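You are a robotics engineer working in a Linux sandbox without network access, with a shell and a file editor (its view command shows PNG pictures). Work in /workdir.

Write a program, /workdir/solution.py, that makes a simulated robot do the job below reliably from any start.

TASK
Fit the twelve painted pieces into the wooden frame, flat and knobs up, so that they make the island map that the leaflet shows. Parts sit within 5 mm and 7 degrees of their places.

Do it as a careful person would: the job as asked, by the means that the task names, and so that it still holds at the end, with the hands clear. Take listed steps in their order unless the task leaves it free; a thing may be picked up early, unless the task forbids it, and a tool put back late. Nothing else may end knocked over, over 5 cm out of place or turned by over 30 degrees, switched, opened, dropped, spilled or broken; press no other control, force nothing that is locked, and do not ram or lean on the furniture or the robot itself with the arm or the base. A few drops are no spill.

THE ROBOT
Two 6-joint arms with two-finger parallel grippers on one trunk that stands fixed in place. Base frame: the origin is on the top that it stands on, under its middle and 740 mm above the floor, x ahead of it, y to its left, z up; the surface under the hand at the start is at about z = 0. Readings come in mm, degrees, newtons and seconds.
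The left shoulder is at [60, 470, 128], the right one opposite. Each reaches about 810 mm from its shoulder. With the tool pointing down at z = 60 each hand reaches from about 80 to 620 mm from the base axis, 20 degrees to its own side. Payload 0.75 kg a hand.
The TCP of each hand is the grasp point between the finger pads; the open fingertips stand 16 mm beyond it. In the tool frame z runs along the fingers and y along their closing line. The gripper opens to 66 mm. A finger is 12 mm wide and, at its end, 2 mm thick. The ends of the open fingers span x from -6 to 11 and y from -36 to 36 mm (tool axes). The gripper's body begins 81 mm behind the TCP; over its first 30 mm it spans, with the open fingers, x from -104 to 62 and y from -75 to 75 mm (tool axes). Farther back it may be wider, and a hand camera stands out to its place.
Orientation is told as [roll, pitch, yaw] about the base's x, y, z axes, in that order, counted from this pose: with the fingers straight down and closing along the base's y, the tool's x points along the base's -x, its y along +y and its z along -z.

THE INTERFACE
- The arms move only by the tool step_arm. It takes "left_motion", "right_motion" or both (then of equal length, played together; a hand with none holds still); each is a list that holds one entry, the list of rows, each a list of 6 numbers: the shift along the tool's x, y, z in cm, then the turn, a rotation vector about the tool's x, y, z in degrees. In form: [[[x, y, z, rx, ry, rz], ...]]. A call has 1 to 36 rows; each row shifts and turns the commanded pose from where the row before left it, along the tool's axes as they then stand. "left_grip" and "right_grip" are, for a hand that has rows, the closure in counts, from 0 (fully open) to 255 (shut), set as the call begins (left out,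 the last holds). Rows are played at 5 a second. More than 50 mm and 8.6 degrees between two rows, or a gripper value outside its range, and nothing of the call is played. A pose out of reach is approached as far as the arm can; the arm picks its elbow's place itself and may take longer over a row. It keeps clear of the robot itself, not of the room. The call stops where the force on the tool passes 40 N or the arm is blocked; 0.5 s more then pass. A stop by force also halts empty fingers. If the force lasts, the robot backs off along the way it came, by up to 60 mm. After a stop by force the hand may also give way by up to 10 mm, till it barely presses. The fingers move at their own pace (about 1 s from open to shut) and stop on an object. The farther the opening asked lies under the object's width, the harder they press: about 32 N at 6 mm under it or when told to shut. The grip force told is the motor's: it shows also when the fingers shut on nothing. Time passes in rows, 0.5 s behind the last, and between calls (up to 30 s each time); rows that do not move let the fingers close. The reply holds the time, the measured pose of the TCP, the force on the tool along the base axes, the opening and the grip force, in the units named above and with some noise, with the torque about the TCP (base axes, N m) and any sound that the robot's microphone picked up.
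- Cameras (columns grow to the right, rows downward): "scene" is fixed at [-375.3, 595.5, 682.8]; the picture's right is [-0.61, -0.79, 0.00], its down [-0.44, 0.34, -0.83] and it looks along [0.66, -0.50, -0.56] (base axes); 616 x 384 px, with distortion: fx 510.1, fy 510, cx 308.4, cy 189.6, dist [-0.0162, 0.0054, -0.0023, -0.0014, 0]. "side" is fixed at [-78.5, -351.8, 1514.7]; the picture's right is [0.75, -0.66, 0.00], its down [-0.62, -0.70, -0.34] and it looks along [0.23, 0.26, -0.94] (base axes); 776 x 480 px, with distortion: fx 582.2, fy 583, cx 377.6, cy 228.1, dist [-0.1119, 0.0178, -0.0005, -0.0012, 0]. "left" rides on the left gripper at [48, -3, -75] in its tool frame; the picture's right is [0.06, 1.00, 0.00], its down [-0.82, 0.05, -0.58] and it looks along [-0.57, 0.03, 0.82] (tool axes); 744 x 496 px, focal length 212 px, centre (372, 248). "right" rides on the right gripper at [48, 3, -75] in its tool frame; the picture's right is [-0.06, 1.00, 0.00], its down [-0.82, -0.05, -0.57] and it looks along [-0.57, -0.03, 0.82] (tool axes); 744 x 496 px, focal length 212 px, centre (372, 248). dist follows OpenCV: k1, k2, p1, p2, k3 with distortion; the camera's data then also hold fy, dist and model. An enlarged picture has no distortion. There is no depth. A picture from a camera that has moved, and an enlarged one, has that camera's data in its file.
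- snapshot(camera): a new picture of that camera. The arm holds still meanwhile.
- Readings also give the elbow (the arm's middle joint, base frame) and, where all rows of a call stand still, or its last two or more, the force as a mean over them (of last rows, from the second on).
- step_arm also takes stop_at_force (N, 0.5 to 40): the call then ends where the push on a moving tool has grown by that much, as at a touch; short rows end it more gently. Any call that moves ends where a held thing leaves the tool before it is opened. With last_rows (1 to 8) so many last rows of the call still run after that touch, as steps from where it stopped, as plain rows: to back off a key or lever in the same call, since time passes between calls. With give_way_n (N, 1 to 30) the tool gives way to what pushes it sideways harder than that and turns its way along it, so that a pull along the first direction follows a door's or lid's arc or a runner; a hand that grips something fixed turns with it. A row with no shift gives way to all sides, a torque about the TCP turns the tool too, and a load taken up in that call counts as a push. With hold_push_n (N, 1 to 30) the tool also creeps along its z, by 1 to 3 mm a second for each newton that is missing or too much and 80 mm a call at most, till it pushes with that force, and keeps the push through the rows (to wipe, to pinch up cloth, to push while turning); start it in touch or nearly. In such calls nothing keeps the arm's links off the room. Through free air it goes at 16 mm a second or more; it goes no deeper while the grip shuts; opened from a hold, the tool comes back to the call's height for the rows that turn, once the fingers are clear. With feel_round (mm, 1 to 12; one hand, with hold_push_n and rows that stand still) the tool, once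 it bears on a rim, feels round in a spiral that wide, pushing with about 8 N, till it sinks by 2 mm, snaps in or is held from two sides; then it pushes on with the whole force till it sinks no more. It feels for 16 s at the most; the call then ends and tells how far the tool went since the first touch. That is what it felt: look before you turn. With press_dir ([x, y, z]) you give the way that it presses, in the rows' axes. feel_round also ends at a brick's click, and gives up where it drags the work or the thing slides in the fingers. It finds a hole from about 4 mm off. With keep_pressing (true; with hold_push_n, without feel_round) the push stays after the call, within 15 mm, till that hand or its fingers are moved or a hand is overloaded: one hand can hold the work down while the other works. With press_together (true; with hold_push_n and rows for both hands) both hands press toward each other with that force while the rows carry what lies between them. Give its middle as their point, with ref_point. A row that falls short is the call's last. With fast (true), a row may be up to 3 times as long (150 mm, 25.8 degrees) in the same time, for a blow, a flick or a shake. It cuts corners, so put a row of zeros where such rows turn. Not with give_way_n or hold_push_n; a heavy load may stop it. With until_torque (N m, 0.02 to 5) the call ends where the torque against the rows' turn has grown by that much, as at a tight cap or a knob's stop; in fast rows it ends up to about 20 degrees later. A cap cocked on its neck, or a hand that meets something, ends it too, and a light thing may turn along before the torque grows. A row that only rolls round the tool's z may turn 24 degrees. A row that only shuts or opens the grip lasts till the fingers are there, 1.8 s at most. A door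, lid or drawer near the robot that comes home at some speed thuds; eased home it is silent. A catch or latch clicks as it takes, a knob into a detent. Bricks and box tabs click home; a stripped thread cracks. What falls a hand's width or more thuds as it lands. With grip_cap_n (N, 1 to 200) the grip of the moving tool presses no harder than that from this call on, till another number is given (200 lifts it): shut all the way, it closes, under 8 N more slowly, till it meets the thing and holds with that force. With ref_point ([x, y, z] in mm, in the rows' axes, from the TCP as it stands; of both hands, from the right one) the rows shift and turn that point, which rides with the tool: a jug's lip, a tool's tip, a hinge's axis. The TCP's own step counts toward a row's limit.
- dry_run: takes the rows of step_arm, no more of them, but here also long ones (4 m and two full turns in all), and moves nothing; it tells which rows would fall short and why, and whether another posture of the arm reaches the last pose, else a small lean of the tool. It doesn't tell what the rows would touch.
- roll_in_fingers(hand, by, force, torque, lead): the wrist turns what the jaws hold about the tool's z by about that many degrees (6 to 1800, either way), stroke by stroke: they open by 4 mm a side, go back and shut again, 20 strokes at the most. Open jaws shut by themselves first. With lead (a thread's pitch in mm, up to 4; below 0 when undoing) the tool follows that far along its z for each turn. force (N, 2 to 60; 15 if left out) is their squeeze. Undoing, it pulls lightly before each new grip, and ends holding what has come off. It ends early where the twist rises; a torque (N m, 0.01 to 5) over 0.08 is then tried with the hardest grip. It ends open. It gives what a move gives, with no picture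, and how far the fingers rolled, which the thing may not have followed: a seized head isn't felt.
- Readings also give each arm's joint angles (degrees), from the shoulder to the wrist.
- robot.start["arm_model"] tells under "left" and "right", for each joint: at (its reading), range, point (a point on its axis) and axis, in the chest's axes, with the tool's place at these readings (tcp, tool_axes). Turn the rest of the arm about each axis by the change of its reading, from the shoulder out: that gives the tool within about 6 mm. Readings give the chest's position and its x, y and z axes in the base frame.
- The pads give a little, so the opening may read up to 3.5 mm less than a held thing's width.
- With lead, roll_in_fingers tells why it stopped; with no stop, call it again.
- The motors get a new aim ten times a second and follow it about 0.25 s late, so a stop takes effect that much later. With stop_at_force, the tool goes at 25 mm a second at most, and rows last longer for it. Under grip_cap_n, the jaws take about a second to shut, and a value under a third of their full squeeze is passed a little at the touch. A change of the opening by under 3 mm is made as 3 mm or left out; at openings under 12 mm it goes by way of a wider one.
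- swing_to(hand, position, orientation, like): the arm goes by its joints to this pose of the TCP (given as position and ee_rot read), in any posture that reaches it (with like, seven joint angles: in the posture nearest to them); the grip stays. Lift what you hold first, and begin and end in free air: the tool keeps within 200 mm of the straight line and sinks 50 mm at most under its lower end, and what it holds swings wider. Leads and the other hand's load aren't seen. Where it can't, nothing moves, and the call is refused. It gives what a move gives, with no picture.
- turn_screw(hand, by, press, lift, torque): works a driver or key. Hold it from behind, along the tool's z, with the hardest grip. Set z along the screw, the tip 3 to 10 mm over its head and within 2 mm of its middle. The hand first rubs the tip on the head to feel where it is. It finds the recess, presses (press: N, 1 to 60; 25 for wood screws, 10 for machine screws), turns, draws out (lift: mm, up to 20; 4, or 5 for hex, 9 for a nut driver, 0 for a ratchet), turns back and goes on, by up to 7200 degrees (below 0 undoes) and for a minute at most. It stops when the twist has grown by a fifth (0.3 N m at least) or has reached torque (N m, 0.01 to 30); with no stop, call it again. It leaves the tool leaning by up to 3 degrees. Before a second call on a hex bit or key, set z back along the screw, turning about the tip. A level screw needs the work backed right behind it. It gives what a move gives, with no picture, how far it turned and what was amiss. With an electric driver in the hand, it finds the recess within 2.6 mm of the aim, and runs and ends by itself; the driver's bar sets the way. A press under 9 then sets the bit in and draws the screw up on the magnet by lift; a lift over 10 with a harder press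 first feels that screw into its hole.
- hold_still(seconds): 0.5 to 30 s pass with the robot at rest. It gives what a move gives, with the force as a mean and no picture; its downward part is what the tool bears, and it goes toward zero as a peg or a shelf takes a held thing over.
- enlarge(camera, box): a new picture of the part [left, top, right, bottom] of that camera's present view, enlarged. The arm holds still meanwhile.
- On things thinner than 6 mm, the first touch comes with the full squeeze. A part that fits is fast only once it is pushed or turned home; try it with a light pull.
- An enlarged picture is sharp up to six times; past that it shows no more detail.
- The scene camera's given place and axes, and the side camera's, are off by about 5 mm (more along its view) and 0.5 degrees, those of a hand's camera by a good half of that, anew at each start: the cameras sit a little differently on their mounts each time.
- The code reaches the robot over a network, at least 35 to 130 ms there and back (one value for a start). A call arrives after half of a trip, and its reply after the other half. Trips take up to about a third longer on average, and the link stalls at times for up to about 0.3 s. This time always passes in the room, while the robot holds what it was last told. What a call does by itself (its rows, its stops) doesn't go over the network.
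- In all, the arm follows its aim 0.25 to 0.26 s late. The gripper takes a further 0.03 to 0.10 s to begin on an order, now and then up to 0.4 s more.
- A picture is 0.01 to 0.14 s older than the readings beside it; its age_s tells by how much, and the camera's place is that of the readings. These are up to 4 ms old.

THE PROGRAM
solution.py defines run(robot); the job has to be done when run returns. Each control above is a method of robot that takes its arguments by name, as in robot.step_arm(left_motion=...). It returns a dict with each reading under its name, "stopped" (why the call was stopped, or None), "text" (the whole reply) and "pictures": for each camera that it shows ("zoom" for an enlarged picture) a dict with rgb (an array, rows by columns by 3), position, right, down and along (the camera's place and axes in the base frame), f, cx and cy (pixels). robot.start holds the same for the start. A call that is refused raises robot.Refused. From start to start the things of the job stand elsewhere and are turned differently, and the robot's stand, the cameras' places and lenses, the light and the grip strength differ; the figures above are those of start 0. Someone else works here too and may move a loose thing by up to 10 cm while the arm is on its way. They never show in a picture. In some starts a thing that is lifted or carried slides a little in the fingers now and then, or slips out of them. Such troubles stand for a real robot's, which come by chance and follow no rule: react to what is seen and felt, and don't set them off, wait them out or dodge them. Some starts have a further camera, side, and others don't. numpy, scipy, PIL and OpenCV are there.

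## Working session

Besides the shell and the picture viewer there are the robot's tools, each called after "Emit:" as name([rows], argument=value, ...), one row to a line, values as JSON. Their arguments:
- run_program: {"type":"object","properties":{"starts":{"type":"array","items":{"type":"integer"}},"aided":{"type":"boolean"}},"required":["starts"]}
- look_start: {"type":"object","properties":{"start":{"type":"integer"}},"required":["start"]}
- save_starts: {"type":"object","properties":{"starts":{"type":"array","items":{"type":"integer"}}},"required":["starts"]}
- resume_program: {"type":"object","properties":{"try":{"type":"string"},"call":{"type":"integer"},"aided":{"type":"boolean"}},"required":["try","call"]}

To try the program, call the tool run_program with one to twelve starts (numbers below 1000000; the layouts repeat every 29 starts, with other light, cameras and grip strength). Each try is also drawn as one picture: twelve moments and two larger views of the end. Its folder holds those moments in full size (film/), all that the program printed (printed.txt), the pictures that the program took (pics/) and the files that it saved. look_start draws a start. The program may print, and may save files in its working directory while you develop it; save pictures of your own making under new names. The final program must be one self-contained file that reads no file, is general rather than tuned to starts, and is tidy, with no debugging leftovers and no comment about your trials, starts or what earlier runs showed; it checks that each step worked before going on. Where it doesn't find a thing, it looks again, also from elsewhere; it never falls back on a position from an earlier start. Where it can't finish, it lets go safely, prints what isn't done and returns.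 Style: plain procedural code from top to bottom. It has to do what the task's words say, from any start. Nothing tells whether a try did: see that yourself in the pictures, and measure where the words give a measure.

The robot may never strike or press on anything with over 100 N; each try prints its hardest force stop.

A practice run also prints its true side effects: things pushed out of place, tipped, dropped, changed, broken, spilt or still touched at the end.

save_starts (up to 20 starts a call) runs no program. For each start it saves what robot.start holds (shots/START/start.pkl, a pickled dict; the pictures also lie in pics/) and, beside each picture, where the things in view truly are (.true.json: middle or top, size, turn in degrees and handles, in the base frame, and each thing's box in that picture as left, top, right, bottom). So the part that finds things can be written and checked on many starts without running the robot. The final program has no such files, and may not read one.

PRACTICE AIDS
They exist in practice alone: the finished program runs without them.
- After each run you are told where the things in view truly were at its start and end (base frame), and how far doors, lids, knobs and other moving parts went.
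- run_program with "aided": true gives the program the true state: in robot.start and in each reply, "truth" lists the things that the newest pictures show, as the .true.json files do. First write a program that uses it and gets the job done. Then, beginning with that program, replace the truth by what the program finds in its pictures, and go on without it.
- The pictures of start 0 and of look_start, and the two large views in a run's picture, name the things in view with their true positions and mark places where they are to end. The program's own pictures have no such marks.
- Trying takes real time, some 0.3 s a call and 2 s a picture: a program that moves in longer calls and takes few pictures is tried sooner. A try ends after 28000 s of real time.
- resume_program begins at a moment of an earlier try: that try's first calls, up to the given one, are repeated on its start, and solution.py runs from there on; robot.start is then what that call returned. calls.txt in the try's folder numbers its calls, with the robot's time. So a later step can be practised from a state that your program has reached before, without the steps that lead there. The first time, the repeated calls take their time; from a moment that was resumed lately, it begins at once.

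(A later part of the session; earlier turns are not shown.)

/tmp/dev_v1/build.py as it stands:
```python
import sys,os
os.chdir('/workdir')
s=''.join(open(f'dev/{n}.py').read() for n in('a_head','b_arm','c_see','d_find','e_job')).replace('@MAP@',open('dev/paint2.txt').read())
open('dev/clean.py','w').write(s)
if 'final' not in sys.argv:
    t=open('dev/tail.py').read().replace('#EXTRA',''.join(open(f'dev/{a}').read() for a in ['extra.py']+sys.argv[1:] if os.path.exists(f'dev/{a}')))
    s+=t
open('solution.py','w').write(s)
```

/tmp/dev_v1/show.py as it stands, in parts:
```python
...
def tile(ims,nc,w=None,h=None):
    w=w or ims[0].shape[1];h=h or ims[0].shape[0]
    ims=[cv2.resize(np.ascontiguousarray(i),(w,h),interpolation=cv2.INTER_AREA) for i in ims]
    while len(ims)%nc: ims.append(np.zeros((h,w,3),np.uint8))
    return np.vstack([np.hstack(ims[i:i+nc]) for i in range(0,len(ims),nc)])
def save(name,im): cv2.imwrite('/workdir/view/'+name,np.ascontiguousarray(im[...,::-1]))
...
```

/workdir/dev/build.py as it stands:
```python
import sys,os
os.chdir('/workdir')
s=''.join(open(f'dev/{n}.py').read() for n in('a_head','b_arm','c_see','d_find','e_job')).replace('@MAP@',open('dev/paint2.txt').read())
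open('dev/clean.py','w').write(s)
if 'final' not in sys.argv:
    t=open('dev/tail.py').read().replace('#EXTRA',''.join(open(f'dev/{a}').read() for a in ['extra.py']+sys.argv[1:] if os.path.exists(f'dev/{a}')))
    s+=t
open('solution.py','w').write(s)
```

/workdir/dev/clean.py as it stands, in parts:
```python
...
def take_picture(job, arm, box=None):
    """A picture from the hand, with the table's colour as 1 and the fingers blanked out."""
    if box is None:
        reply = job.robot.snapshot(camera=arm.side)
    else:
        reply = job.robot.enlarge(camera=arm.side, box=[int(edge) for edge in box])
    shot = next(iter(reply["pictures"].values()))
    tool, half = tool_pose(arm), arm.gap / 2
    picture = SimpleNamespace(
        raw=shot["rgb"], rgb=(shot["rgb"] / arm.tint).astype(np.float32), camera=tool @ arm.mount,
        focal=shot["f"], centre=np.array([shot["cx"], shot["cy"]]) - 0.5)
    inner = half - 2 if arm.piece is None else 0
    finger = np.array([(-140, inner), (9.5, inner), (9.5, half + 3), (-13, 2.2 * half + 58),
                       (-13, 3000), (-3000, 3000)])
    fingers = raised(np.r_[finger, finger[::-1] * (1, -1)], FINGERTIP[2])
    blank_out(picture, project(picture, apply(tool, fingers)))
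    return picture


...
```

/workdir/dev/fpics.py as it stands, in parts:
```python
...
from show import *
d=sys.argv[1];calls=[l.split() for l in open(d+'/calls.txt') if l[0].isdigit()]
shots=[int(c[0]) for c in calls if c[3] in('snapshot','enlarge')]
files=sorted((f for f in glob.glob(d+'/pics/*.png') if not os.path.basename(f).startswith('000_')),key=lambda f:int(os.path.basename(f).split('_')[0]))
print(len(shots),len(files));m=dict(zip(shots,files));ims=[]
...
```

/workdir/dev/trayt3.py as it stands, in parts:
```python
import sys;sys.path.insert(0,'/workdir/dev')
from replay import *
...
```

View /workdir/runs/036_start2001/film.png

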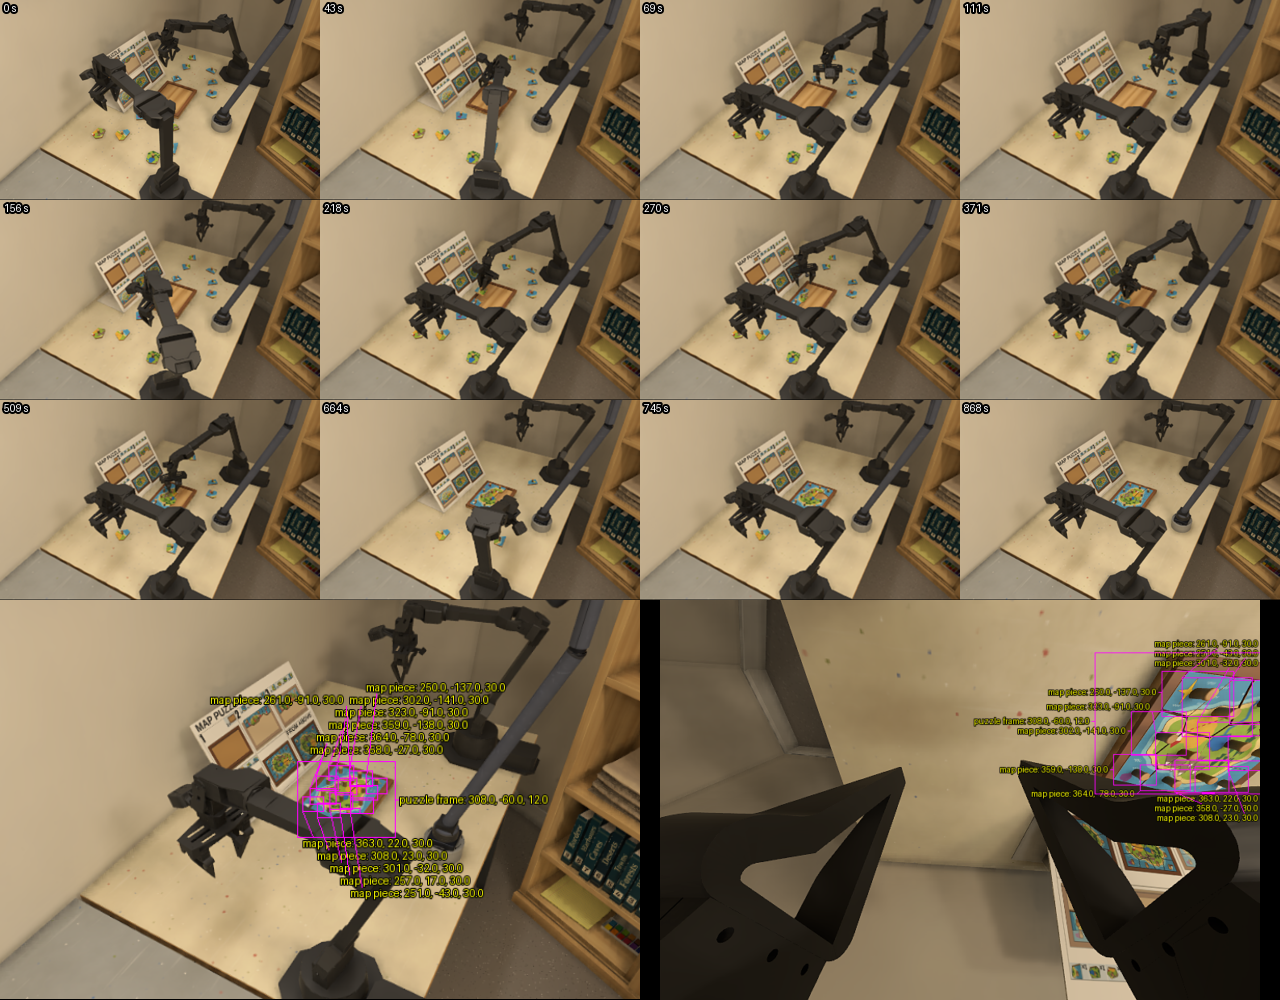

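```bash
cd /workdir && awk '$2>600 && $2<720 && ($4=="snapshot"||$4=="enlarge"){printf "%s:%s%s ", $1, int($2), substr($4,1,1)}' runs/036_start2001/calls.txt; cat > dev/sheet.py <<'E'
import sys,glob,os,cv2,numpy as np
sys.path.insert(0,'/workdir/dev')
from show import *
d=sys.argv[1];calls=[l.split() for l in open(d+'/calls.txt') if l[0].isdigit()]
shots=[c for c in calls if c[3] in('snapshot','enlarge')]
files=sorted((f for f in glob.glob(d+'/pics/*.png') if not os.path.basename(f).startswith('000_')),key=lambda f:int(os.path.basename(f).split('_')[0]))
ims=[]
for c,f in zip(shots,files):
    if c[3]=='snapshot' and float(sys.argv[2])<float(c[1])<float(sys.argv[3]):
        im=cv2.resize(cv2.imread(f)[...,::-1],(300,200),interpolation=cv2.INTER_AREA).copy();cv2.putText(im,c[0],(5,20),0,.6,(255,255,255),2);ims.append(im)
save('a.png',tile(ims,5))
E
python3 dev/sheet.py runs/036_start2001 610 730
```

```text
672:601s 673:601e 680:611s 681:611e 692:620s 693:620e 697:624s 698:624e 702:629s 703:629e 707:633s 708:633e 710:634s 711:635e 713:636s 714:636e 716:637s 717:637e 719:638s 720:638e 726:647s 727:647e 729:649s 730:649e 732:650s 733:650e 735:651s 736:651e 743:664s 744:664e 753:672s 754:672e 758:676s 759:676e 762:678s 763:678e 767:682s 768:682e 771:684s 772:685e 784:695s 785:695e 792:707s 793:707e 801:714s 802:714e 806:717s 807:717e 
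```

View /workdir/view/a.png

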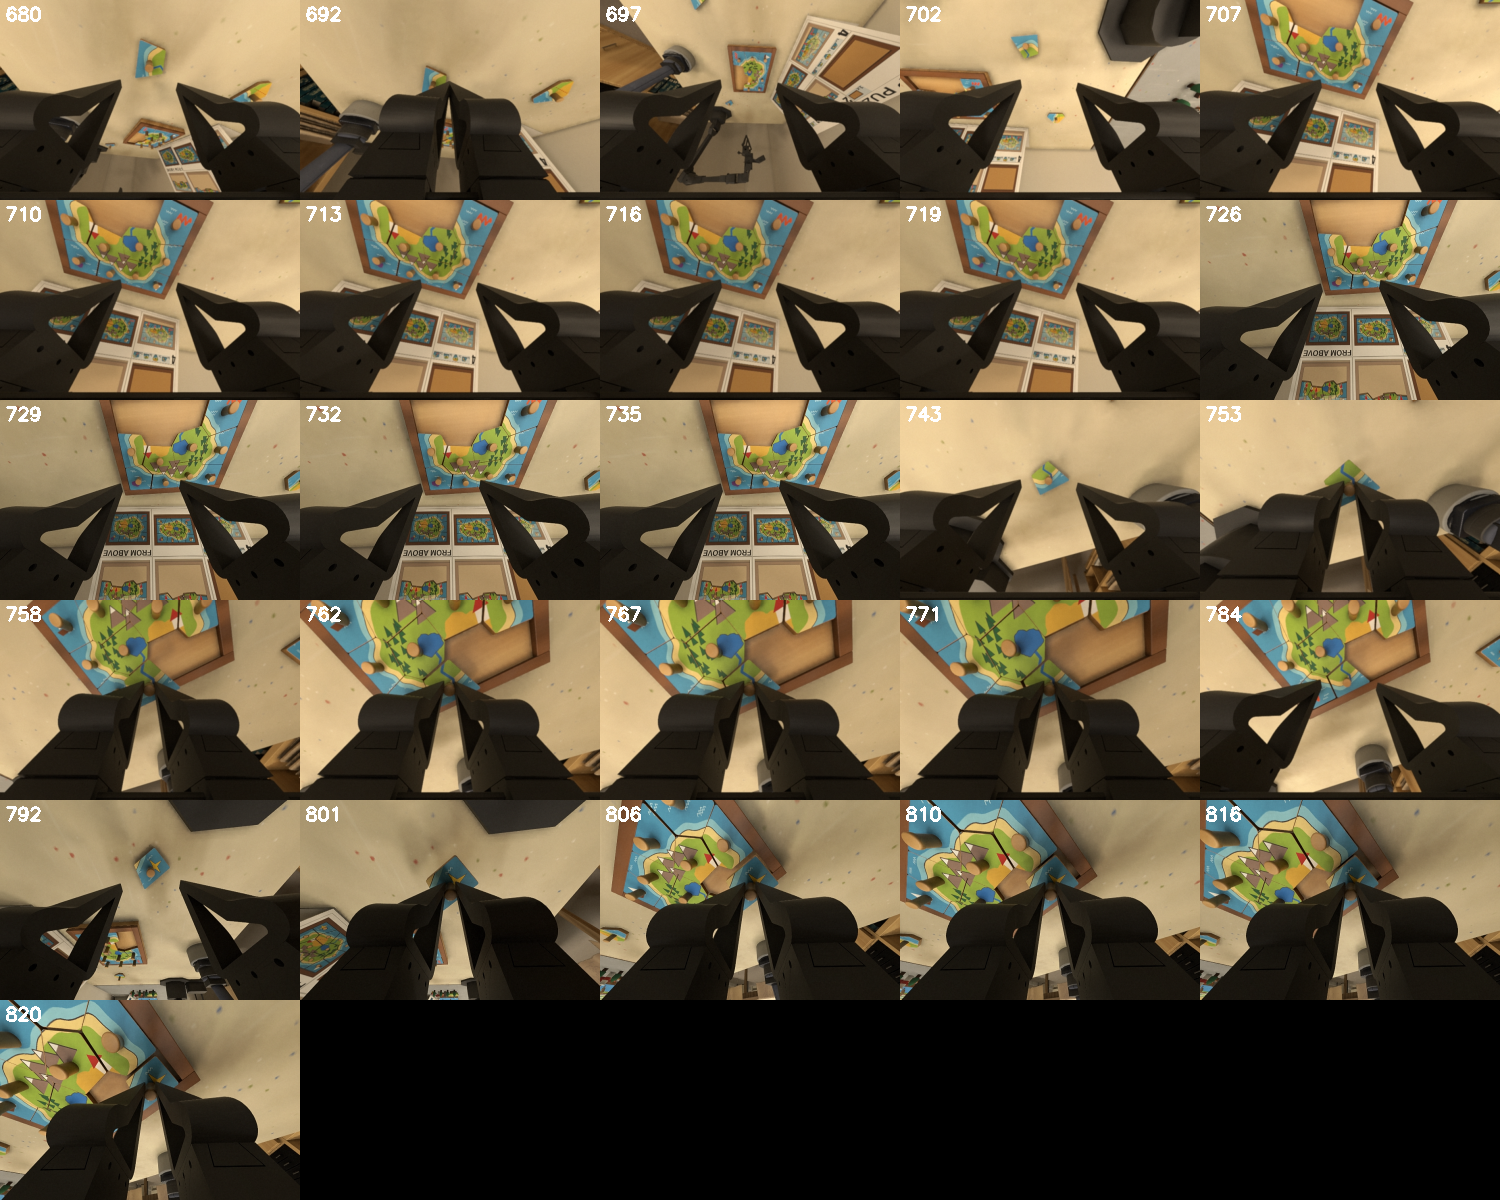

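Emit:
run_program(starts=[2013,2014,2015,2016,2017,2018,2019,2020,2021,2022,2023,2024])

```text
start 2013: the program ran to its end; ended at 838 s after 894 calls; force stops 0; side effects: none; picture: runs/037_start2013/film.png
truly, at the start (base frame, mm): map piece middle [215.0, -145.0, 14.0], turned 150.0 degrees; map piece middle [233.0, 564.0, 14.0], turned 113.0 degrees; map piece middle [222.0, -389.0, 14.0], turned 11.0 degrees; map piece middle [346.0, 235.0, 14.0], turned 23.0 degrees; map piece middle [80.0, -122.0, 14.0], turned 109.0 degrees; map piece middle [56.0, 332.0, 14.0], turned 146.0 degrees; map piece middle [121.0, 181.0, 14.0], turned -13.0 degrees; map piece middle [517.0, -257.0, 14.0], turned 32.0 degrees; map piece middle [391.0, -397.0, 14.0], turned 119.0 degrees; map piece middle [473.0, 484.0, 14.0], turned 3.0 degrees; map piece middle [312.0, 422.0, 14.0], turned 77.0 degrees; map piece middle [168.0, -278.0, 14.0], turned -136.0 degrees; model tree middle [347.0, 838.0, 22.0], turned -90.0 degrees; model tree middle [287.0, 838.0, 22.0], turned -90.0 degrees
truly, at the end (base frame, mm): map piece middle [363.0, 120.0, 30.0], turned -90.0 degrees; map piece middle [358.0, 72.0, 30.0], turned -90.0 degrees; map piece middle [364.0, 19.0, 30.0], turned -90.0 degrees; map piece middle [358.0, -39.0, 30.0], turned -90.0 degrees; map piece middle [308.0, 122.0, 30.0], turned -90.0 degrees; map piece middle [300.0, 67.0, 30.0], turned -90.0 degrees; map piece middle [323.0, 6.0, 30.0], turned -90.0 degrees; map piece middle [302.0, -42.0, 30.0], turned -90.0 degrees; map piece middle [255.0, 116.0, 30.0], turned -90.0 degrees; map piece middle [251.0, 56.0, 30.0], turned -90.0 degrees; map piece middle [260.0, 10.0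, 30.0], turned -90.0 degrees; map piece middle [249.0, -36.0, 30.0], turned -90.0 degrees; model tree middle [287.0, 838.0, 22.0], turned -90.0 degrees; model tree middle [347.0, 838.0, 22.0], turned -90.0 degrees; model tree middle [227.0, 838.0, 22.0], turned -90.0 degrees; map puzzle leaflet middle [538.0, 86.0, 133.0], turned -86.0 degrees
All twelve pieces lie in place.

start 2014: the program ran to its end; ended at 929 s after 974 calls; force stops 0; side effects: none; picture: runs/037_start2014/film.png
truly, at the start (base frame, mm): map piece middle [204.0, -191.0, 14.0], turned 93.0 degrees; map piece middle [613.0, 255.0, 14.0], turned 114.0 degrees; map piece middle [193.0, -393.0, 14.0], turned 149.0 degrees; map piece middle [440.0, 185.0, 14.0], turned 60.0 degrees; map piece middle [189.0, -502.0, 14.0], turned 178.0 degrees; map piece middle [240.0, 315.0, 14.0], turned -75.0 degrees; map piece middle [203.0, 103.0, 14.0], turned -103.0 degrees; map piece middle [468.0, -422.0, 14.0], turned 129.0 degrees; map piece middle [439.0, -333.0, 14.0], turned 5.0 degrees; map piece middle [518.0, 425.0, 14.0], turned -150.0 degrees; map piece middle [416.0, 293.0, 14.0], turned -103.0 degrees; map piece middle [409.0, -239.0, 14.0], turned 65.0 degrees; puzzle frame middle [357.0, -10.0, 12.0], turned -90.0 degrees; map puzzle leaflet middle [617.0, -81.0, 133.0], turned -94.0 degrees
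truly, at the end (base frame, mm): map piece middle [413.0, 71.0, 30.0], turned -90.0 degrees; map piece middle [408.0, 23.0, 30.0], turned -90.0 degrees; map piece middle [414.0, -28.0, 30.0], turned -90.0 degrees; map piece middle [409.0, -87.0, 30.0], turned -90.0 degrees; map piece middle [357.0, 73.0, 30.0], turned -90.0 degrees; map piece middle [351.0, 18.0, 30.0], turned -90.0 degrees; map piece middle [373.0, -42.0, 30.0], turned -90.0 degrees; map piece middle [352.0, -92.0, 30.0], turned -90.0 degrees; map piece middle [305.0, 66.0, 30.0], turned -90.0 degrees; map piece middle [301.0, 6.0, 30.0], turned -90.0 degrees; map piece middle [311.0, -40.0, 30.0], turned -90.0 degrees; map piece middle [299.0, -87.0, 30.0], turned -90.0 degrees; model tree middle [277.0, 788.0, 22.0], turned -90.0 degrees; model tree middle [337.0, 788.0, 22.0], turned -90.0 degrees; model tree middle [397.0, 788.0, 22.0], turned -90.0 degrees; model tree middle [457.0, 788.0, 22.0], turned -90.0 degrees
Trouble: piece 2 of row 1 is not held by its knob
All twelve pieces lie in place.

start 2015: the program ran to its end; ended at 892 s after 928 calls; force stops 0; side effects: none; picture: runs/037_start2015/film.png
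truly, at the start (base frame, mm): map piece middle [367.0, -251.0, 14.0], turned 71.0 degrees; map piece middle [172.0, 182.0, 14.0], turned -3.0 degrees; map piece middle [438.0, -336.0, 14.0], turned -8.0 degrees; map piece middle [416.0, 210.0, 14.0], turned -11.0 degrees; map piece middle [138.0, -243.0, 14.0], turned -120.0 degrees; map piece middle [293.0, 517.0, 14.0], turned -123.0 degrees; map piece middle [198.0, 290.0, 14.0], turned -78.0 degrees; map piece middle [402.0, -430.0, 14.0], turned -72.0 degrees; map piece middle [192.0, -90.0, 14.0], turned -150.0 degrees; map piece middle [480.0, 432.0, 14.0], turned -161.0 degrees; map piece middle [325.0, 267.0, 14.0], turned 0.0 degrees; map piece middle [208.0, -422.0, 14.0], turned 157.0 degrees; puzzle frame middle [357.0, -10.0, 12.0], turned -90.0 degrees; map puzzle leaflet middle [623.0, 42.0, 133.0], turned -92.0 degrees
truly, at the end (base frame, mm): map piece middle [413.0, 71.0, 30.0], turned -90.0 degrees; map piece middle [408.0, 22.0, 30.0], turned -90.0 degrees; map piece middle [414.0, -30.0, 30.0], turned -90.0 degrees; map piece middle [408.0, -88.0, 30.0], turned -90.0 degrees; map piece middle [358.0, 73.0, 30.0], turned -90.0 degrees; map piece middle [351.0, 17.0, 30.0], turned -90.0 degrees; map piece middle [373.0, -43.0, 30.0], turned -90.0 degrees; map piece middle [352.0, -91.0, 30.0], turned -90.0 degrees; map piece middle [305.0, 66.0, 30.0], turned -90.0 degrees; map piece middle [301.0, 5.0, 30.0], turned -90.0 degrees; map piece middle [310.0, -40.0, 30.0], turned -90.0 degrees; map piece middle [299.0, -86.0, 30.0], turned -90.0 degrees; model tree middle [277.0, 788.0, 22.0], turned -90.0 degrees; model tree middle [337.0, 788.0, 22.0], turned -90.0 degrees; model tree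 middle [397.0, 788.0, 22.0], turned -90.0 degrees; model tree middle [457.0, 788.0, 22.0], turned -90.0 degrees
All twelve pieces lie in place.

start 2016: the program ran to its end; ended at 920 s after 984 calls; force stops 0; side effects: none; picture: runs/037_start2016/film.png
truly, at the start (base frame, mm): map piece middle [503.0, -360.0, 14.0], turned 162.0 degrees; map piece middle [372.0, 307.0, 14.0], turned -34.0 degrees; map piece middle [341.0, -593.0, 14.0], turned 136.0 degrees; map piece middle [363.0, 146.0, 14.0], turned 60.0 degrees; map piece middle [328.0, -364.0, 14.0], turned -175.0 degrees; map piece middle [383.0, 411.0, 14.0], turned -51.0 degrees; map piece middle [234.0, 127.0, 14.0], turned 30.0 degrees; map piece middle [600.0, -413.0, 14.0], turned 81.0 degrees; map piece middle [425.0, -249.0, 14.0], turned -95.0 degrees; map piece middle [153.0, 246.0, 14.0], turned 111.0 degrees; map piece middle [570.0, 323.0, 14.0], turned -129.0 degrees; map piece middle [204.0, -241.0, 14.0], turned 0.0 degrees; puzzle frame middle [357.0, -60.0, 12.0], turned -90.0 degrees; map puzzle leaflet middle [628.0, -37.0, 133.0], turned -91.0 degrees
truly, at the end (base frame, mm): map piece middle [414.0, 22.0, 30.0], turned -90.0 degrees; map piece middle [408.0, -26.0, 30.0], turned -90.0 degrees; map piece middle [414.0, -78.0, 30.0], turned -90.0 degrees; map piece middle [409.0, -136.0, 30.0], turned -90.0 degrees; map piece middle [358.0, 23.0, 30.0], turned -90.0 degrees; map piece middle [352.0, -31.0, 30.0], turned -90.0 degrees; map piece middle [373.0, -92.0, 30.0], turned -90.0 degrees; map piece middle [352.0, -141.0, 30.0], turned -90.0 degrees; map piece middle [307.0, 17.0, 30.0], turned -90.0 degrees; map piece middle [301.0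, -43.0, 30.0], turned -90.0 degrees; map piece middle [311.0, -89.0, 30.0], turned -90.0 degrees; map piece middle [300.0, -136.0, 30.0], turned -90.0 degrees; model tree middle [337.0, 738.0, 22.0], turned -90.0 degrees; model tree middle [277.0, 738.0, 22.0], turned -90.0 degrees; model tree middle [397.0, 738.0, 22.0], turned -90.0 degrees; castle tower middle [367.0, 800.0, 21.0], turned -90.0 degrees
All twelve pieces lie in place.

start 2017: the program ran to its end; ended at 881 s after 994 calls; force stops 0; side effects: none; picture: runs/037_start2017/film.png
truly, at the start (base frame, mm): map piece middle [235.0, -255.0, 14.0], turned 20.0 degrees; map piece middle [340.0, 321.0, 14.0], turned 152.0 degrees; map piece middle [248.0, -490.0, 14.0], turned 131.0 degrees; map piece middle [345.0, 150.0, 14.0], turned -7.0 degrees; map piece middle [356.0, -363.0, 14.0], turned -113.0 degrees; map piece middle [107.0, 338.0, 14.0], turned -163.0 degrees; map piece middle [206.0, 191.0, 14.0], turned -72.0 degrees; map piece middle [570.0, -350.0, 14.0], turned 159.0 degrees; map piece middle [264.0, -367.0, 14.0], turned -11.0 degrees; map piece middle [234.0, 410.0, 14.0], turned 18.0 degrees; map piece middle [571.0, 265.0, 14.0], turned 4.0 degrees; map piece middle [322.0, -264.0, 14.0], turned -66.0 degrees; puzzle frame middle [307.0, -60.0, 12.0], turned -90.0 degrees; map puzzle leaflet middle [576.0, -60.0, 133.0], turned -90.0 degrees
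truly, at the end (base frame, mm): map piece middle [363.0, 22.0, 30.0], turned -90.0 degrees; map piece middle [358.0, -27.0, 30.0], turned -90.0 degrees; map piece middle [365.0, -78.0, 30.0], turned -90.0 degrees; map piece middle [359.0, -137.0, 30.0], turned -90.0 degrees; map piece middle [308.0, 23.0, 30.0], turned -90.0 degrees; map piece middle [302.0, -31.0, 30.0], turned -90.0 degrees; map piece middle [324.0, -92.0, 30.0], turned -90.0 degrees; map piece middle [303.0, -140.0, 30.0], turned -90.0 degrees; map piece middle [256.0, 17.0, 30.0], turned -90.0 degrees; map piece middle [251.0, -43.0, 30.0], turned -90.0 degrees; map piece middle [261.0, -89.0, 30.0], turned -90.0 degrees; map piece middle [251.0, -137.0, 30.0], turned -90.0 degrees; model tree middle [287.0, 738.0, 22.0], turned -90.0 degrees; model tree middle [347.0, 738.0, 22.0], turned -90.0 degrees; model tree middle [227.0, 738.0, 22.0], turned -90.0 degrees; model tree middle [407.0, 738.0, 22.0], turned -90.0 degrees
All twelve pieces lie in place.

start 2018: the program ran to its end; ended at 826 s after 918 calls; force stops 0; side effects: none; picture: runs/037_start2018/film.png
truly, at the start (base frame, mm): map piece middle [324.0, -530.0, 14.0], turned -61.0 degrees; map piece middle [564.0, 299.0, 14.0], turned -7.0 degrees; map piece middle [192.0, -477.0, 14.0], turned -155.0 degrees; map piece middle [408.0, 188.0, 14.0], turned -2.0 degrees; map piece middle [506.0, -414.0, 14.0], turned -56.0 degrees; map piece middle [193.0, 472.0, 14.0], turned -92.0 degrees; map piece middle [87.0, 78.0, 14.0], turned -166.0 degrees; map piece middle [376.0, -248.0, 14.0], turned -6.0 degrees; map piece middle [73.0, -126.0, 14.0], turned 14.0 degrees; map piece middle [358.0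, 462.0, 14.0], turned 114.0 degrees; map piece middle [306.0, 259.0, 14.0], turned 102.0 degrees; map piece middle [94.0, -225.0, 14.0], turned 162.0 degrees; puzzle frame middle [307.0, -10.0, 12.0], turned -90.0 degrees; map puzzle leaflet middle [565.0, -106.0, 133.0], turned -87.0 degrees
truly, at the end (base frame, mm): map piece middle [363.0, 71.0, 30.0], turned -90.0 degrees; map piece middle [358.0, 22.0, 30.0], turned -90.0 degrees; map piece middle [364.0, -29.0, 30.0], turned -90.0 degrees; map piece middle [358.0, -88.0, 30.0], turned -90.0 degrees; map piece middle [307.0, 73.0, 30.0], turned -90.0 degrees; map piece middle [301.0, 17.0, 30.0], turned -90.0 degrees; map piece middle [323.0, -43.0, 30.0], turned -90.0 degrees; map piece middle [302.0, -92.0, 30.0], turned -90.0 degrees; map piece middle [255.0, 66.0, 30.0], turned -90.0 degrees; map piece middle [251.0, 6.0, 30.0], turned -90.0 degrees; map piece middle [261.0, -40.0, 30.0], turned -90.0 degrees; map piece middle [249.0, -87.0, 30.0], turned -90.0 degrees; model tree middle [287.0, 788.0, 22.0], turned -90.0 degrees; model tree middle [347.0, 788.0, 22.0], turned -90.0 degrees; model tree middle [227.0, 788.0, 22.0], turned -90.0 degrees; model tree middle [407.0, 788.0, 22.0], turned -90.0 degrees
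All twelve pieces lie in place.

start 2019: the program ran to its end; ended at 907 s after 1060 calls; force stops 0; side effects: none; picture: runs/037_start2019/film.png
truly, at the start (base frame, mm): map piece middle [470.0, -324.0, 14.0], turned 176.0 degrees; map piece middle [309.0, 208.0, 14.0], turned -44.0 degrees; map piece middle [570.0, -406.0, 14.0], turned 45.0 degrees; map piece middle [435.0, 186.0, 14.0], turned -109.0 degrees; map piece middle [324.0, -390.0, 14.0], turned 82.0 degrees; map piece middle [278.0, 314.0, 14.0], turned -164.0 degrees; map piece middle [127.0, 196.0, 14.0], turned 82.0 degrees; map piece middle [146.0, -267.0, 14.0], turned -25.0 degrees; map piece middle [394.0, -219.0, 14.0], turned -84.0 degrees; map piece middle [282.0, 412.0, 14.0], turned 25.0 degrees; map piece middle [537.0, 283.0, 14.0], turned 6.0 degrees; map piece middle [125.0, -57.0, 14.0], turned -24.0 degrees; puzzle frame middle [357.0, -10.0, 12.0], turned -90.0 degrees; map puzzle leaflet middle [594.0, -18.0, 133.0], turned -92.0 degrees
truly, at the end (base frame, mm): map piece middle [413.0, 71.0, 30.0], turned -90.0 degrees; map piece middle [408.0, 23.0, 30.0], turned -90.0 degrees; map piece middle [414.0, -28.0, 30.0], turned -90.0 degrees; map piece middle [408.0, -88.0, 30.0], turned -90.0 degrees; map piece middle [358.0, 73.0, 30.0], turned -90.0 degrees; map piece middle [351.0, 18.0, 30.0], turned -90.0 degrees; map piece middle [373.0, -42.0, 30.0], turned -90.0 degrees; map piece middle [352.0, -92.0, 30.0], turned -90.0 degrees; map piece middle [305.0, 66.0, 30.0], turned -90.0 degrees; map piece middle [301.0, 5.0, 30.0], turned -90.0 degrees; map piece middle [310.0, -42.0, 30.0], turned -90.0 degrees; map piece middle [299.0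, -86.0, 30.0], turned -90.0 degrees; model tree middle [337.0, 788.0, 22.0], turned -90.0 degrees; model tree middle [277.0, 788.0, 22.0], turned -90.0 degrees; model tree middle [397.0, 788.0, 22.0], turned -90.0 degrees; model tree middle [457.0, 788.0, 22.0], turned -90.0 degrees
All twelve pieces lie in place.

start 2020: the program ran to its end; ended at 702 s after 804 calls; force stops 0; side effects: none; picture: runs/037_start2020/film.png
truly, at the start (base frame, mm): map piece middle [156.0, -197.0, 14.0], turned -120.0 degrees; map piece middle [296.0, 255.0, 14.0], turned 168.0 degrees; map piece middle [316.0, -542.0, 14.0], turned 86.0 degrees; map piece middle [298.0, 128.0, 14.0], turned 17.0 degrees; map piece middle [425.0, -495.0, 14.0], turned 39.0 degrees; map piece middle [271.0, 342.0, 14.0], turned -178.0 degrees; map piece middle [119.0, 75.0, 14.0], turned -83.0 degrees; map piece middle [216.0, -439.0, 14.0], turned -44.0 degrees; map piece middle [318.0, -408.0, 14.0], turned -150.0 degrees; map piece middle [382.0, 354.0, 14.0], turned -86.0 degrees; map piece middle [477.0, 190.0, 14.0], turned -132.0 degrees; map piece middle [149.0, -101.0, 14.0], turned -72.0 degrees; puzzle frame middle [307.0, -60.0, 12.0], turned -90.0 degrees; map puzzle leaflet middle [536.0, -88.0, 133.0], turned -91.0 degrees
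truly, at the end (base frame, mm): map piece middle [363.0, 21.0, 30.0], turned -90.0 degrees; map piece middle [358.0, -27.0, 30.0], turned -90.0 degrees; map piece middle [364.0, -78.0, 30.0], turned -90.0 degrees; map piece middle [358.0, -138.0, 30.0], turned -90.0 degrees; map piece middle [308.0, 23.0, 30.0], turned -90.0 degrees; map piece middle [301.0, -32.0, 30.0], turned -90.0 degrees; map piece middle [322.0, -93.0, 30.0], turned -90.0 degrees; map piece middle [301.0, -140.0, 30.0], turned -90.0 degrees; map piece middle [255.0, 17.0, 30.0], turned -90.0 degrees; map piece middle [251.0, -44.0, 30.0], turned -90.0 degrees; map piece middle [260.0, -89.0, 30.0], turned -90.0 degrees; map piece middle [249.0, -137.0, 30.0], turned -90.0 degrees; model tree middle [287.0, 738.0, 22.0], turned -90.0 degrees; model tree middle [347.0, 738.0, 22.0], turned -90.0 degrees; model tree middle [407.0, 738.0, 22.0], turned -90.0 degrees; castle tower middle [317.0, 800.0, 21.0], turned -90.0 degrees
All twelve pieces lie in place.

start 2021: the program ran to its end; ended at 947 s after 984 calls; force stops 0; side effects: none; picture: runs/037_start2021/film.png
truly, at the start (base frame, mm): map piece middle [489.0, -536.0, 14.0], turned -24.0 degrees; map piece middle [220.0, 463.0, 14.0], turned 30.0 degrees; map piece middle [222.0, -327.0, 14.0], turned -113.0 degrees; map piece middle [407.0, 222.0, 14.0], turned 30.0 degrees; map piece middle [282.0, -220.0, 14.0], turned 45.0 degrees; map piece middle [146.0, 250.0, 14.0], turned 86.0 degrees; map piece middle [578.0, 318.0, 14.0], turned 155.0 degrees; map piece middle [431.0, -375.0, 14.0], turned 15.0 degrees; map piece middle [392.0, -211.0, 14.0], turned 148.0 degrees; map piece middle [250.0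, 213.0, 14.0], turned 131.0 degrees; map piece middle [375.0, 428.0, 14.0], turned -75.0 degrees; map piece middle [522.0, -281.0, 14.0], turned -26.0 degrees; puzzle frame middle [357.0, -10.0, 12.0], turned -90.0 degrees; map puzzle leaflet middle [583.0, 41.0, 133.0], turned -93.0 degrees
truly, at the end (base frame, mm): map piece middle [413.0, 71.0, 30.0], turned -90.0 degrees; map piece middle [408.0, 23.0, 30.0], turned -90.0 degrees; map piece middle [414.0, -28.0, 30.0], turned -90.0 degrees; map piece middle [409.0, -86.0, 30.0], turned -90.0 degrees; map piece middle [358.0, 73.0, 30.0], turned -90.0 degrees; map piece middle [351.0, 18.0, 30.0], turned -90.0 degrees; map piece middle [373.0, -42.0, 30.0], turned -90.0 degrees; map piece middle [352.0, -92.0, 30.0], turned -90.0 degrees; map piece middle [306.0, 67.0, 30.0], turned -90.0 degrees; map piece middle [301.0, 5.0, 30.0], turned -90.0 degrees; map piece middle [311.0, -40.0, 30.0], turned -90.0 degrees; map piece middle [300.0, -86.0, 30.0], turned -90.0 degrees; model tree middle [337.0, 788.0, 22.0], turned -90.0 degrees; model tree middle [277.0, 788.0, 22.0], turned -90.0 degrees; model tree middle [397.0, 788.0, 22.0], turned -90.0 degrees; model tree middle [457.0, 788.0, 22.0], turned -90.0 degrees
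All twelve pieces lie in place.

start 2022: the program ran to its end; ended at 1099 s after 1264 calls; force stops 0; side effects: none; picture: runs/037_start2022/film.png
truly, at the start (base frame, mm): map piece middle [386.0, -338.0, 14.0], turned -75.0 degrees; map piece middle [222.0, 273.0, 14.0], turned -44.0 degrees; map piece middle [555.0, -337.0, 14.0], turned 114.0 degrees; map piece middle [453.0, 200.0, 14.0], turned 98.0 degrees; map piece middle [216.0, -356.0, 14.0], turned 94.0 degrees; map piece middle [246.0, 421.0, 14.0], turned -169.0 degrees; map piece middle [580.0, 221.0, 14.0], turned -100.0 degrees; map piece middle [361.0, -215.0, 14.0], turned 94.0 degrees; map piece middle [257.0, -229.0, 14.0], turned 36.0 degrees; map piece middle [487.0, 439.0, 14.0], turned -97.0 degrees; map piece middle [365.0, 251.0, 14.0], turned 175.0 degrees; map piece middle [191.0, 97.0, 14.0], turned 111.0 degrees; puzzle frame middle [357.0, -10.0, 12.0], turned -90.0 degrees; map puzzle leaflet middle [629.0, -49.0, 133.0], turned -88.0 degrees
truly, at the end (base frame, mm): map piece middle [413.0, 71.0, 30.0], turned -90.0 degrees; map piece middle [408.0, 22.0, 30.0], turned -90.0 degrees; map piece middle [414.0, -29.0, 30.0], turned -90.0 degrees; map piece middle [408.0, -88.0, 30.0], turned -90.0 degrees; map piece middle [358.0, 73.0, 30.0], turned -90.0 degrees; map piece middle [351.0, 17.0, 30.0], turned -90.0 degrees; map piece middle [373.0, -43.0, 30.0], turned -90.0 degrees; map piece middle [352.0, -92.0, 30.0], turned -90.0 degrees; map piece middle [305.0, 66.0, 30.0], turned -90.0 degrees; map piece middle [301.0, 5.0, 30.0], turned -90.0 degrees; map piece middle [311.0, -40.0, 30.0], turned -90.0 degrees; map piece middle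 [299.0, -87.0, 30.0], turned -90.0 degrees; model tree middle [277.0, 788.0, 22.0], turned -90.0 degrees; model tree middle [337.0, 788.0, 22.0], turned -90.0 degrees; model tree middle [397.0, 788.0, 22.0], turned -90.0 degrees; model tree middle [457.0, 788.0, 22.0], turned -90.0 degrees
Trouble: the frame is not where it was
Trouble: piece 4 of row 1 does not go into its gap
Trouble: the right arm fell short (stopped in row 13 (right hand): the held thing left the tool; the commanded pose is now the measured one)
All twelve pieces lie in place.

start 2023: the program ran to its end; ended at 882 s after 984 calls; force stops 0; side effects: none; picture: runs/037_start2023/film.png
truly, at the start (base frame, mm): map piece middle [381.0, -205.0, 14.0], turned -141.0 degrees; map piece middle [256.0, 233.0, 14.0], turned 177.0 degrees; map piece middle [266.0, -244.0, 14.0], turned 95.0 degrees; map piece middle [410.0, 210.0, 14.0], turned 35.0 degrees; map piece middle [582.0, -300.0, 14.0], turned 4.0 degrees; map piece middle [159.0, 309.0, 14.0], turned -113.0 degrees; map piece middle [103.0, 39.0, 14.0], turned 56.0 degrees; map piece middle [185.0, -384.0, 14.0], turned -25.0 degrees; map piece middle [160.0, -148.0, 14.0], turned -151.0 degrees; map piece middle [526.0, 340.0, 14.0], turned -23.0 degrees; map piece middle [406.0, 325.0, 14.0], turned -106.0 degrees; map piece middle [325.0, -457.0, 14.0], turned 112.0 degrees; puzzle frame middle [357.0, -10.0, 12.0], turned -90.0 degrees; map puzzle leaflet middle [612.0, -5.0, 133.0], turned -92.0 degrees
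truly, at the end (base frame, mm): map piece middle [413.0, 71.0, 30.0], turned -90.0 degrees; map piece middle [408.0, 23.0, 30.0], turned -90.0 degrees; map piece middle [414.0, -29.0, 30.0], turned -90.0 degrees; map piece middle [408.0, -86.0, 30.0], turned -90.0 degrees; map piece middle [358.0, 73.0, 30.0], turned -90.0 degrees; map piece middle [351.0, 18.0, 30.0], turned -90.0 degrees; map piece middle [373.0, -42.0, 30.0], turned -90.0 degrees; map piece middle [351.0, -91.0, 30.0], turned -90.0 degrees; map piece middle [305.0, 66.0, 30.0], turned -90.0 degrees; map piece middle [301.0, 5.0, 30.0], turned -90.0 degrees; map piece middle [310.0, -41.0, 30.0], turned -90.0 degrees; map piece middle [299.0, -87.0, 30.0], turned -90.0 degrees; model tree middle [337.0, 788.0, 22.0], turned -90.0 degrees; model tree middle [277.0, 788.0, 22.0], turned -90.0 degrees; model tree middle [397.0, 788.0, 22.0], turned -90.0 degrees; model tree middle [457.0, 788.0, 22.0], turned -90.0 degrees
All twelve pieces lie in place.

start 2024: the program ran to its end; ended at 877 s after 933 calls; force stops 0; side effects: none; picture: runs/037_start2024/film.png
truly, at the start (base frame, mm): map piece middle [330.0, -199.0, 14.0], turned -13.0 degrees; map piece middle [359.0, 185.0, 14.0], turned -99.0 degrees; map piece middle [315.0, -353.0, 14.0], turned -131.0 degrees; map piece middle [463.0, 173.0, 14.0], turned 159.0 degrees; map piece middle [602.0, -421.0, 14.0], turned -53.0 degrees; map piece middle [464.0, 307.0, 14.0], turned -49.0 degrees; map piece middle [286.0, 326.0, 14.0], turned 27.0 degrees; map piece middle [415.0, -488.0, 14.0], turned 121.0 degrees; map piece middle [468.0, -352.0, 14.0], turned 106.0 degrees; map piece middle [466.0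, 439.0, 14.0], turned -144.0 degrees; map piece middle [119.0, 17.0, 14.0], turned -156.0 degrees; map piece middle [183.0, -160.0, 14.0], turned 84.0 degrees; puzzle frame middle [357.0, -10.0, 12.0], turned -90.0 degrees; map puzzle leaflet middle [619.0, -34.0, 133.0], turned -91.0 degrees
truly, at the end (base frame, mm): map piece middle [413.0, 71.0, 30.0], turned -90.0 degrees; map piece middle [408.0, 22.0, 30.0], turned -90.0 degrees; map piece middle [414.0, -29.0, 30.0], turned -90.0 degrees; map piece middle [408.0, -89.0, 30.0], turned -90.0 degrees; map piece middle [358.0, 72.0, 30.0], turned -90.0 degrees; map piece middle [351.0, 18.0, 30.0], turned -90.0 degrees; map piece middle [373.0, -42.0, 30.0], turned -90.0 degrees; map piece middle [349.0, -92.0, 30.0], turned -90.0 degrees; map piece middle [306.0, 67.0, 30.0], turned -90.0 degrees; map piece middle [301.0, 7.0, 30.0], turned -90.0 degrees; map piece middle [310.0, -40.0, 30.0], turned -90.0 degrees; map piece middle [299.0, -87.0, 30.0], turned -90.0 degrees; model tree middle [337.0, 788.0, 22.0], turned -90.0 degrees; model tree middle [277.0, 788.0, 22.0], turned -90.0 degrees; model tree middle [397.0, 788.0, 22.0], turned -90.0 degrees; model tree middle [457.0, 788.0, 22.0], turned -90.0 degrees
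All twelve pieces lie in place.
```

```bash
cd /workdir && grep -n -i "stop\|left the" runs/037_start2022/calls.txt | head; python3 dev/sheet.py runs/037_start2022 300 480; awk '$2>300 && $2<620 && ($4=="snapshot"){printf "%s:%s ", $1, int($2)}' runs/037_start2022/calls.txt
```

```text
309:301 315:304 319:306 323:308 339:320 347:332 357:340 362:345 379:364 390:372 395:376 401:381 417:398 422:403 425:404 432:413 438:418 450:426 455:430 459:432 463:434 470:439 474:441 478:443 485:447 489:449 498:454 505:459 509:461 516:465 523:469 545:491 550:496 555:500 563:511 575:519 580:521 584:523 591:528 595:530 608:539 614:545 628:555 633:559 637:561 641:563 645:565 661:577 667:588 678:596 683:601 
```

View /workdir/view/a.png

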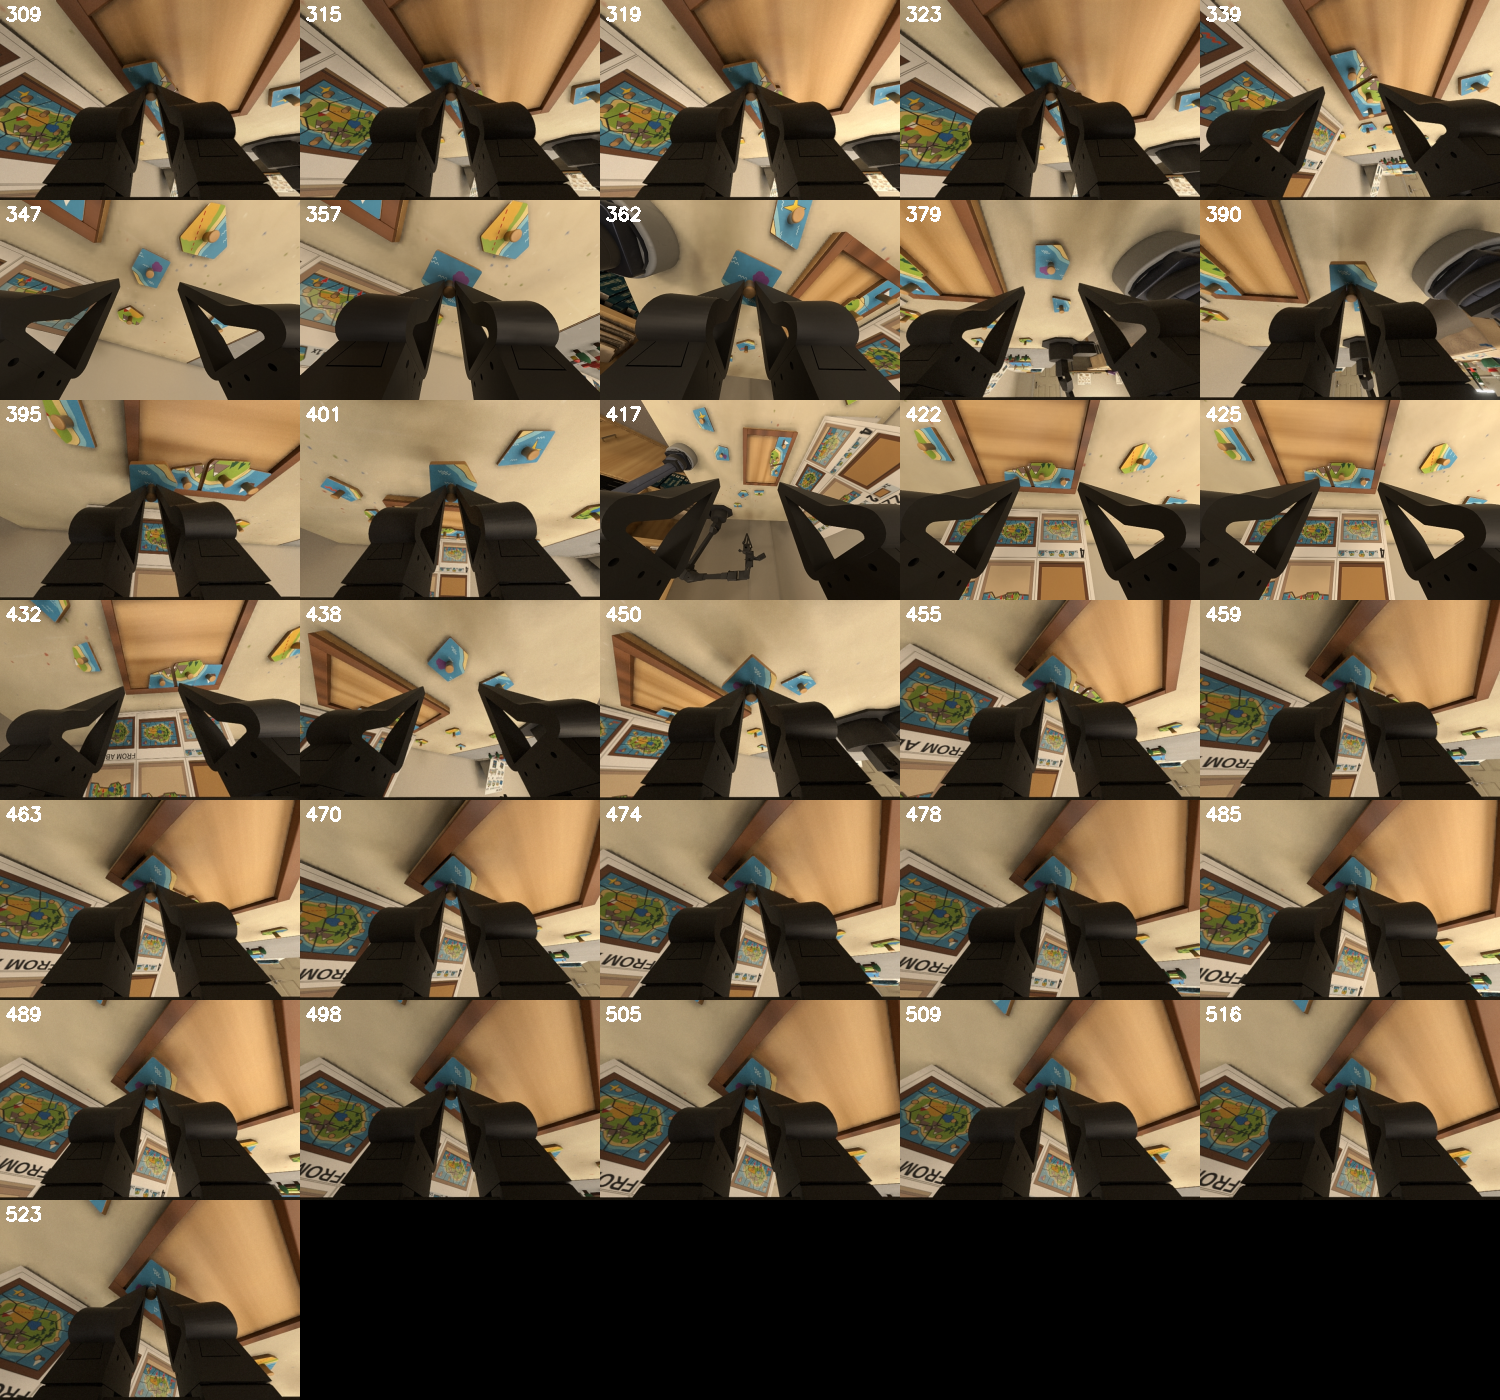

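```bash
cd /workdir && python3 dev/build.py
```

```text
(no output)
```

Emit:
run_program(starts=[2022])

```text
start 2022: the program ran to its end; ended at 836 s after 950 calls; force stops 0; side effects: none; picture: runs/038_start2022/film.png
truly, at the start (base frame, mm): map piece middle [386.0, -338.0, 14.0], turned -75.0 degrees; map piece middle [222.0, 273.0, 14.0], turned -44.0 degrees; map piece middle [555.0, -337.0, 14.0], turned 114.0 degrees; map piece middle [453.0, 200.0, 14.0], turned 98.0 degrees; map piece middle [216.0, -356.0, 14.0], turned 94.0 degrees; map piece middle [246.0, 421.0, 14.0], turned -169.0 degrees; map piece middle [580.0, 221.0, 14.0], turned -100.0 degrees; map piece middle [361.0, -215.0, 14.0], turned 94.0 degrees; map piece middle [257.0, -229.0, 14.0], turned 36.0 degrees; map piece middle [487.0, 439.0, 14.0], turned -97.0 degrees; map piece middle [365.0, 251.0, 14.0], turned 175.0 degrees; map piece middle [191.0, 97.0, 14.0], turned 111.0 degrees; puzzle frame middle [357.0, -10.0, 12.0], turned -90.0 degrees; map puzzle leaflet middle [629.0, -49.0, 133.0], turned -88.0 degrees
truly, at the end (base frame, mm): map piece middle [413.0, 70.0, 30.0], turned -90.0 degrees; map piece middle [408.0, 22.0, 30.0], turned -90.0 degrees; map piece middle [414.0, -30.0, 30.0], turned -90.0 degrees; map piece middle [408.0, -89.0, 30.0], turned -90.0 degrees; map piece middle [358.0, 72.0, 30.0], turned -90.0 degrees; map piece middle [351.0, 17.0, 30.0], turned -90.0 degrees; map piece middle [373.0, -44.0, 30.0], turned -90.0 degrees; map piece middle [352.0, -92.0, 30.0], turned -90.0 degrees; map piece middle [305.0, 66.0, 30.0], turned -90.0 degrees; map piece middle [301.0, 5.0, 30.0], turned -90.0 degrees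; map piece middle [311.0, -41.0, 30.0], turned -90.0 degrees; map piece middle [299.0, -87.0, 30.0], turned -91.0 degrees; model tree middle [277.0, 788.0, 22.0], turned -90.0 degrees; model tree middle [337.0, 788.0, 22.0], turned -90.0 degrees; model tree middle [397.0, 788.0, 22.0], turned -90.0 degrees; model tree middle [457.0, 788.0, 22.0], turned -90.0 degrees
All twelve pieces lie in place.
```

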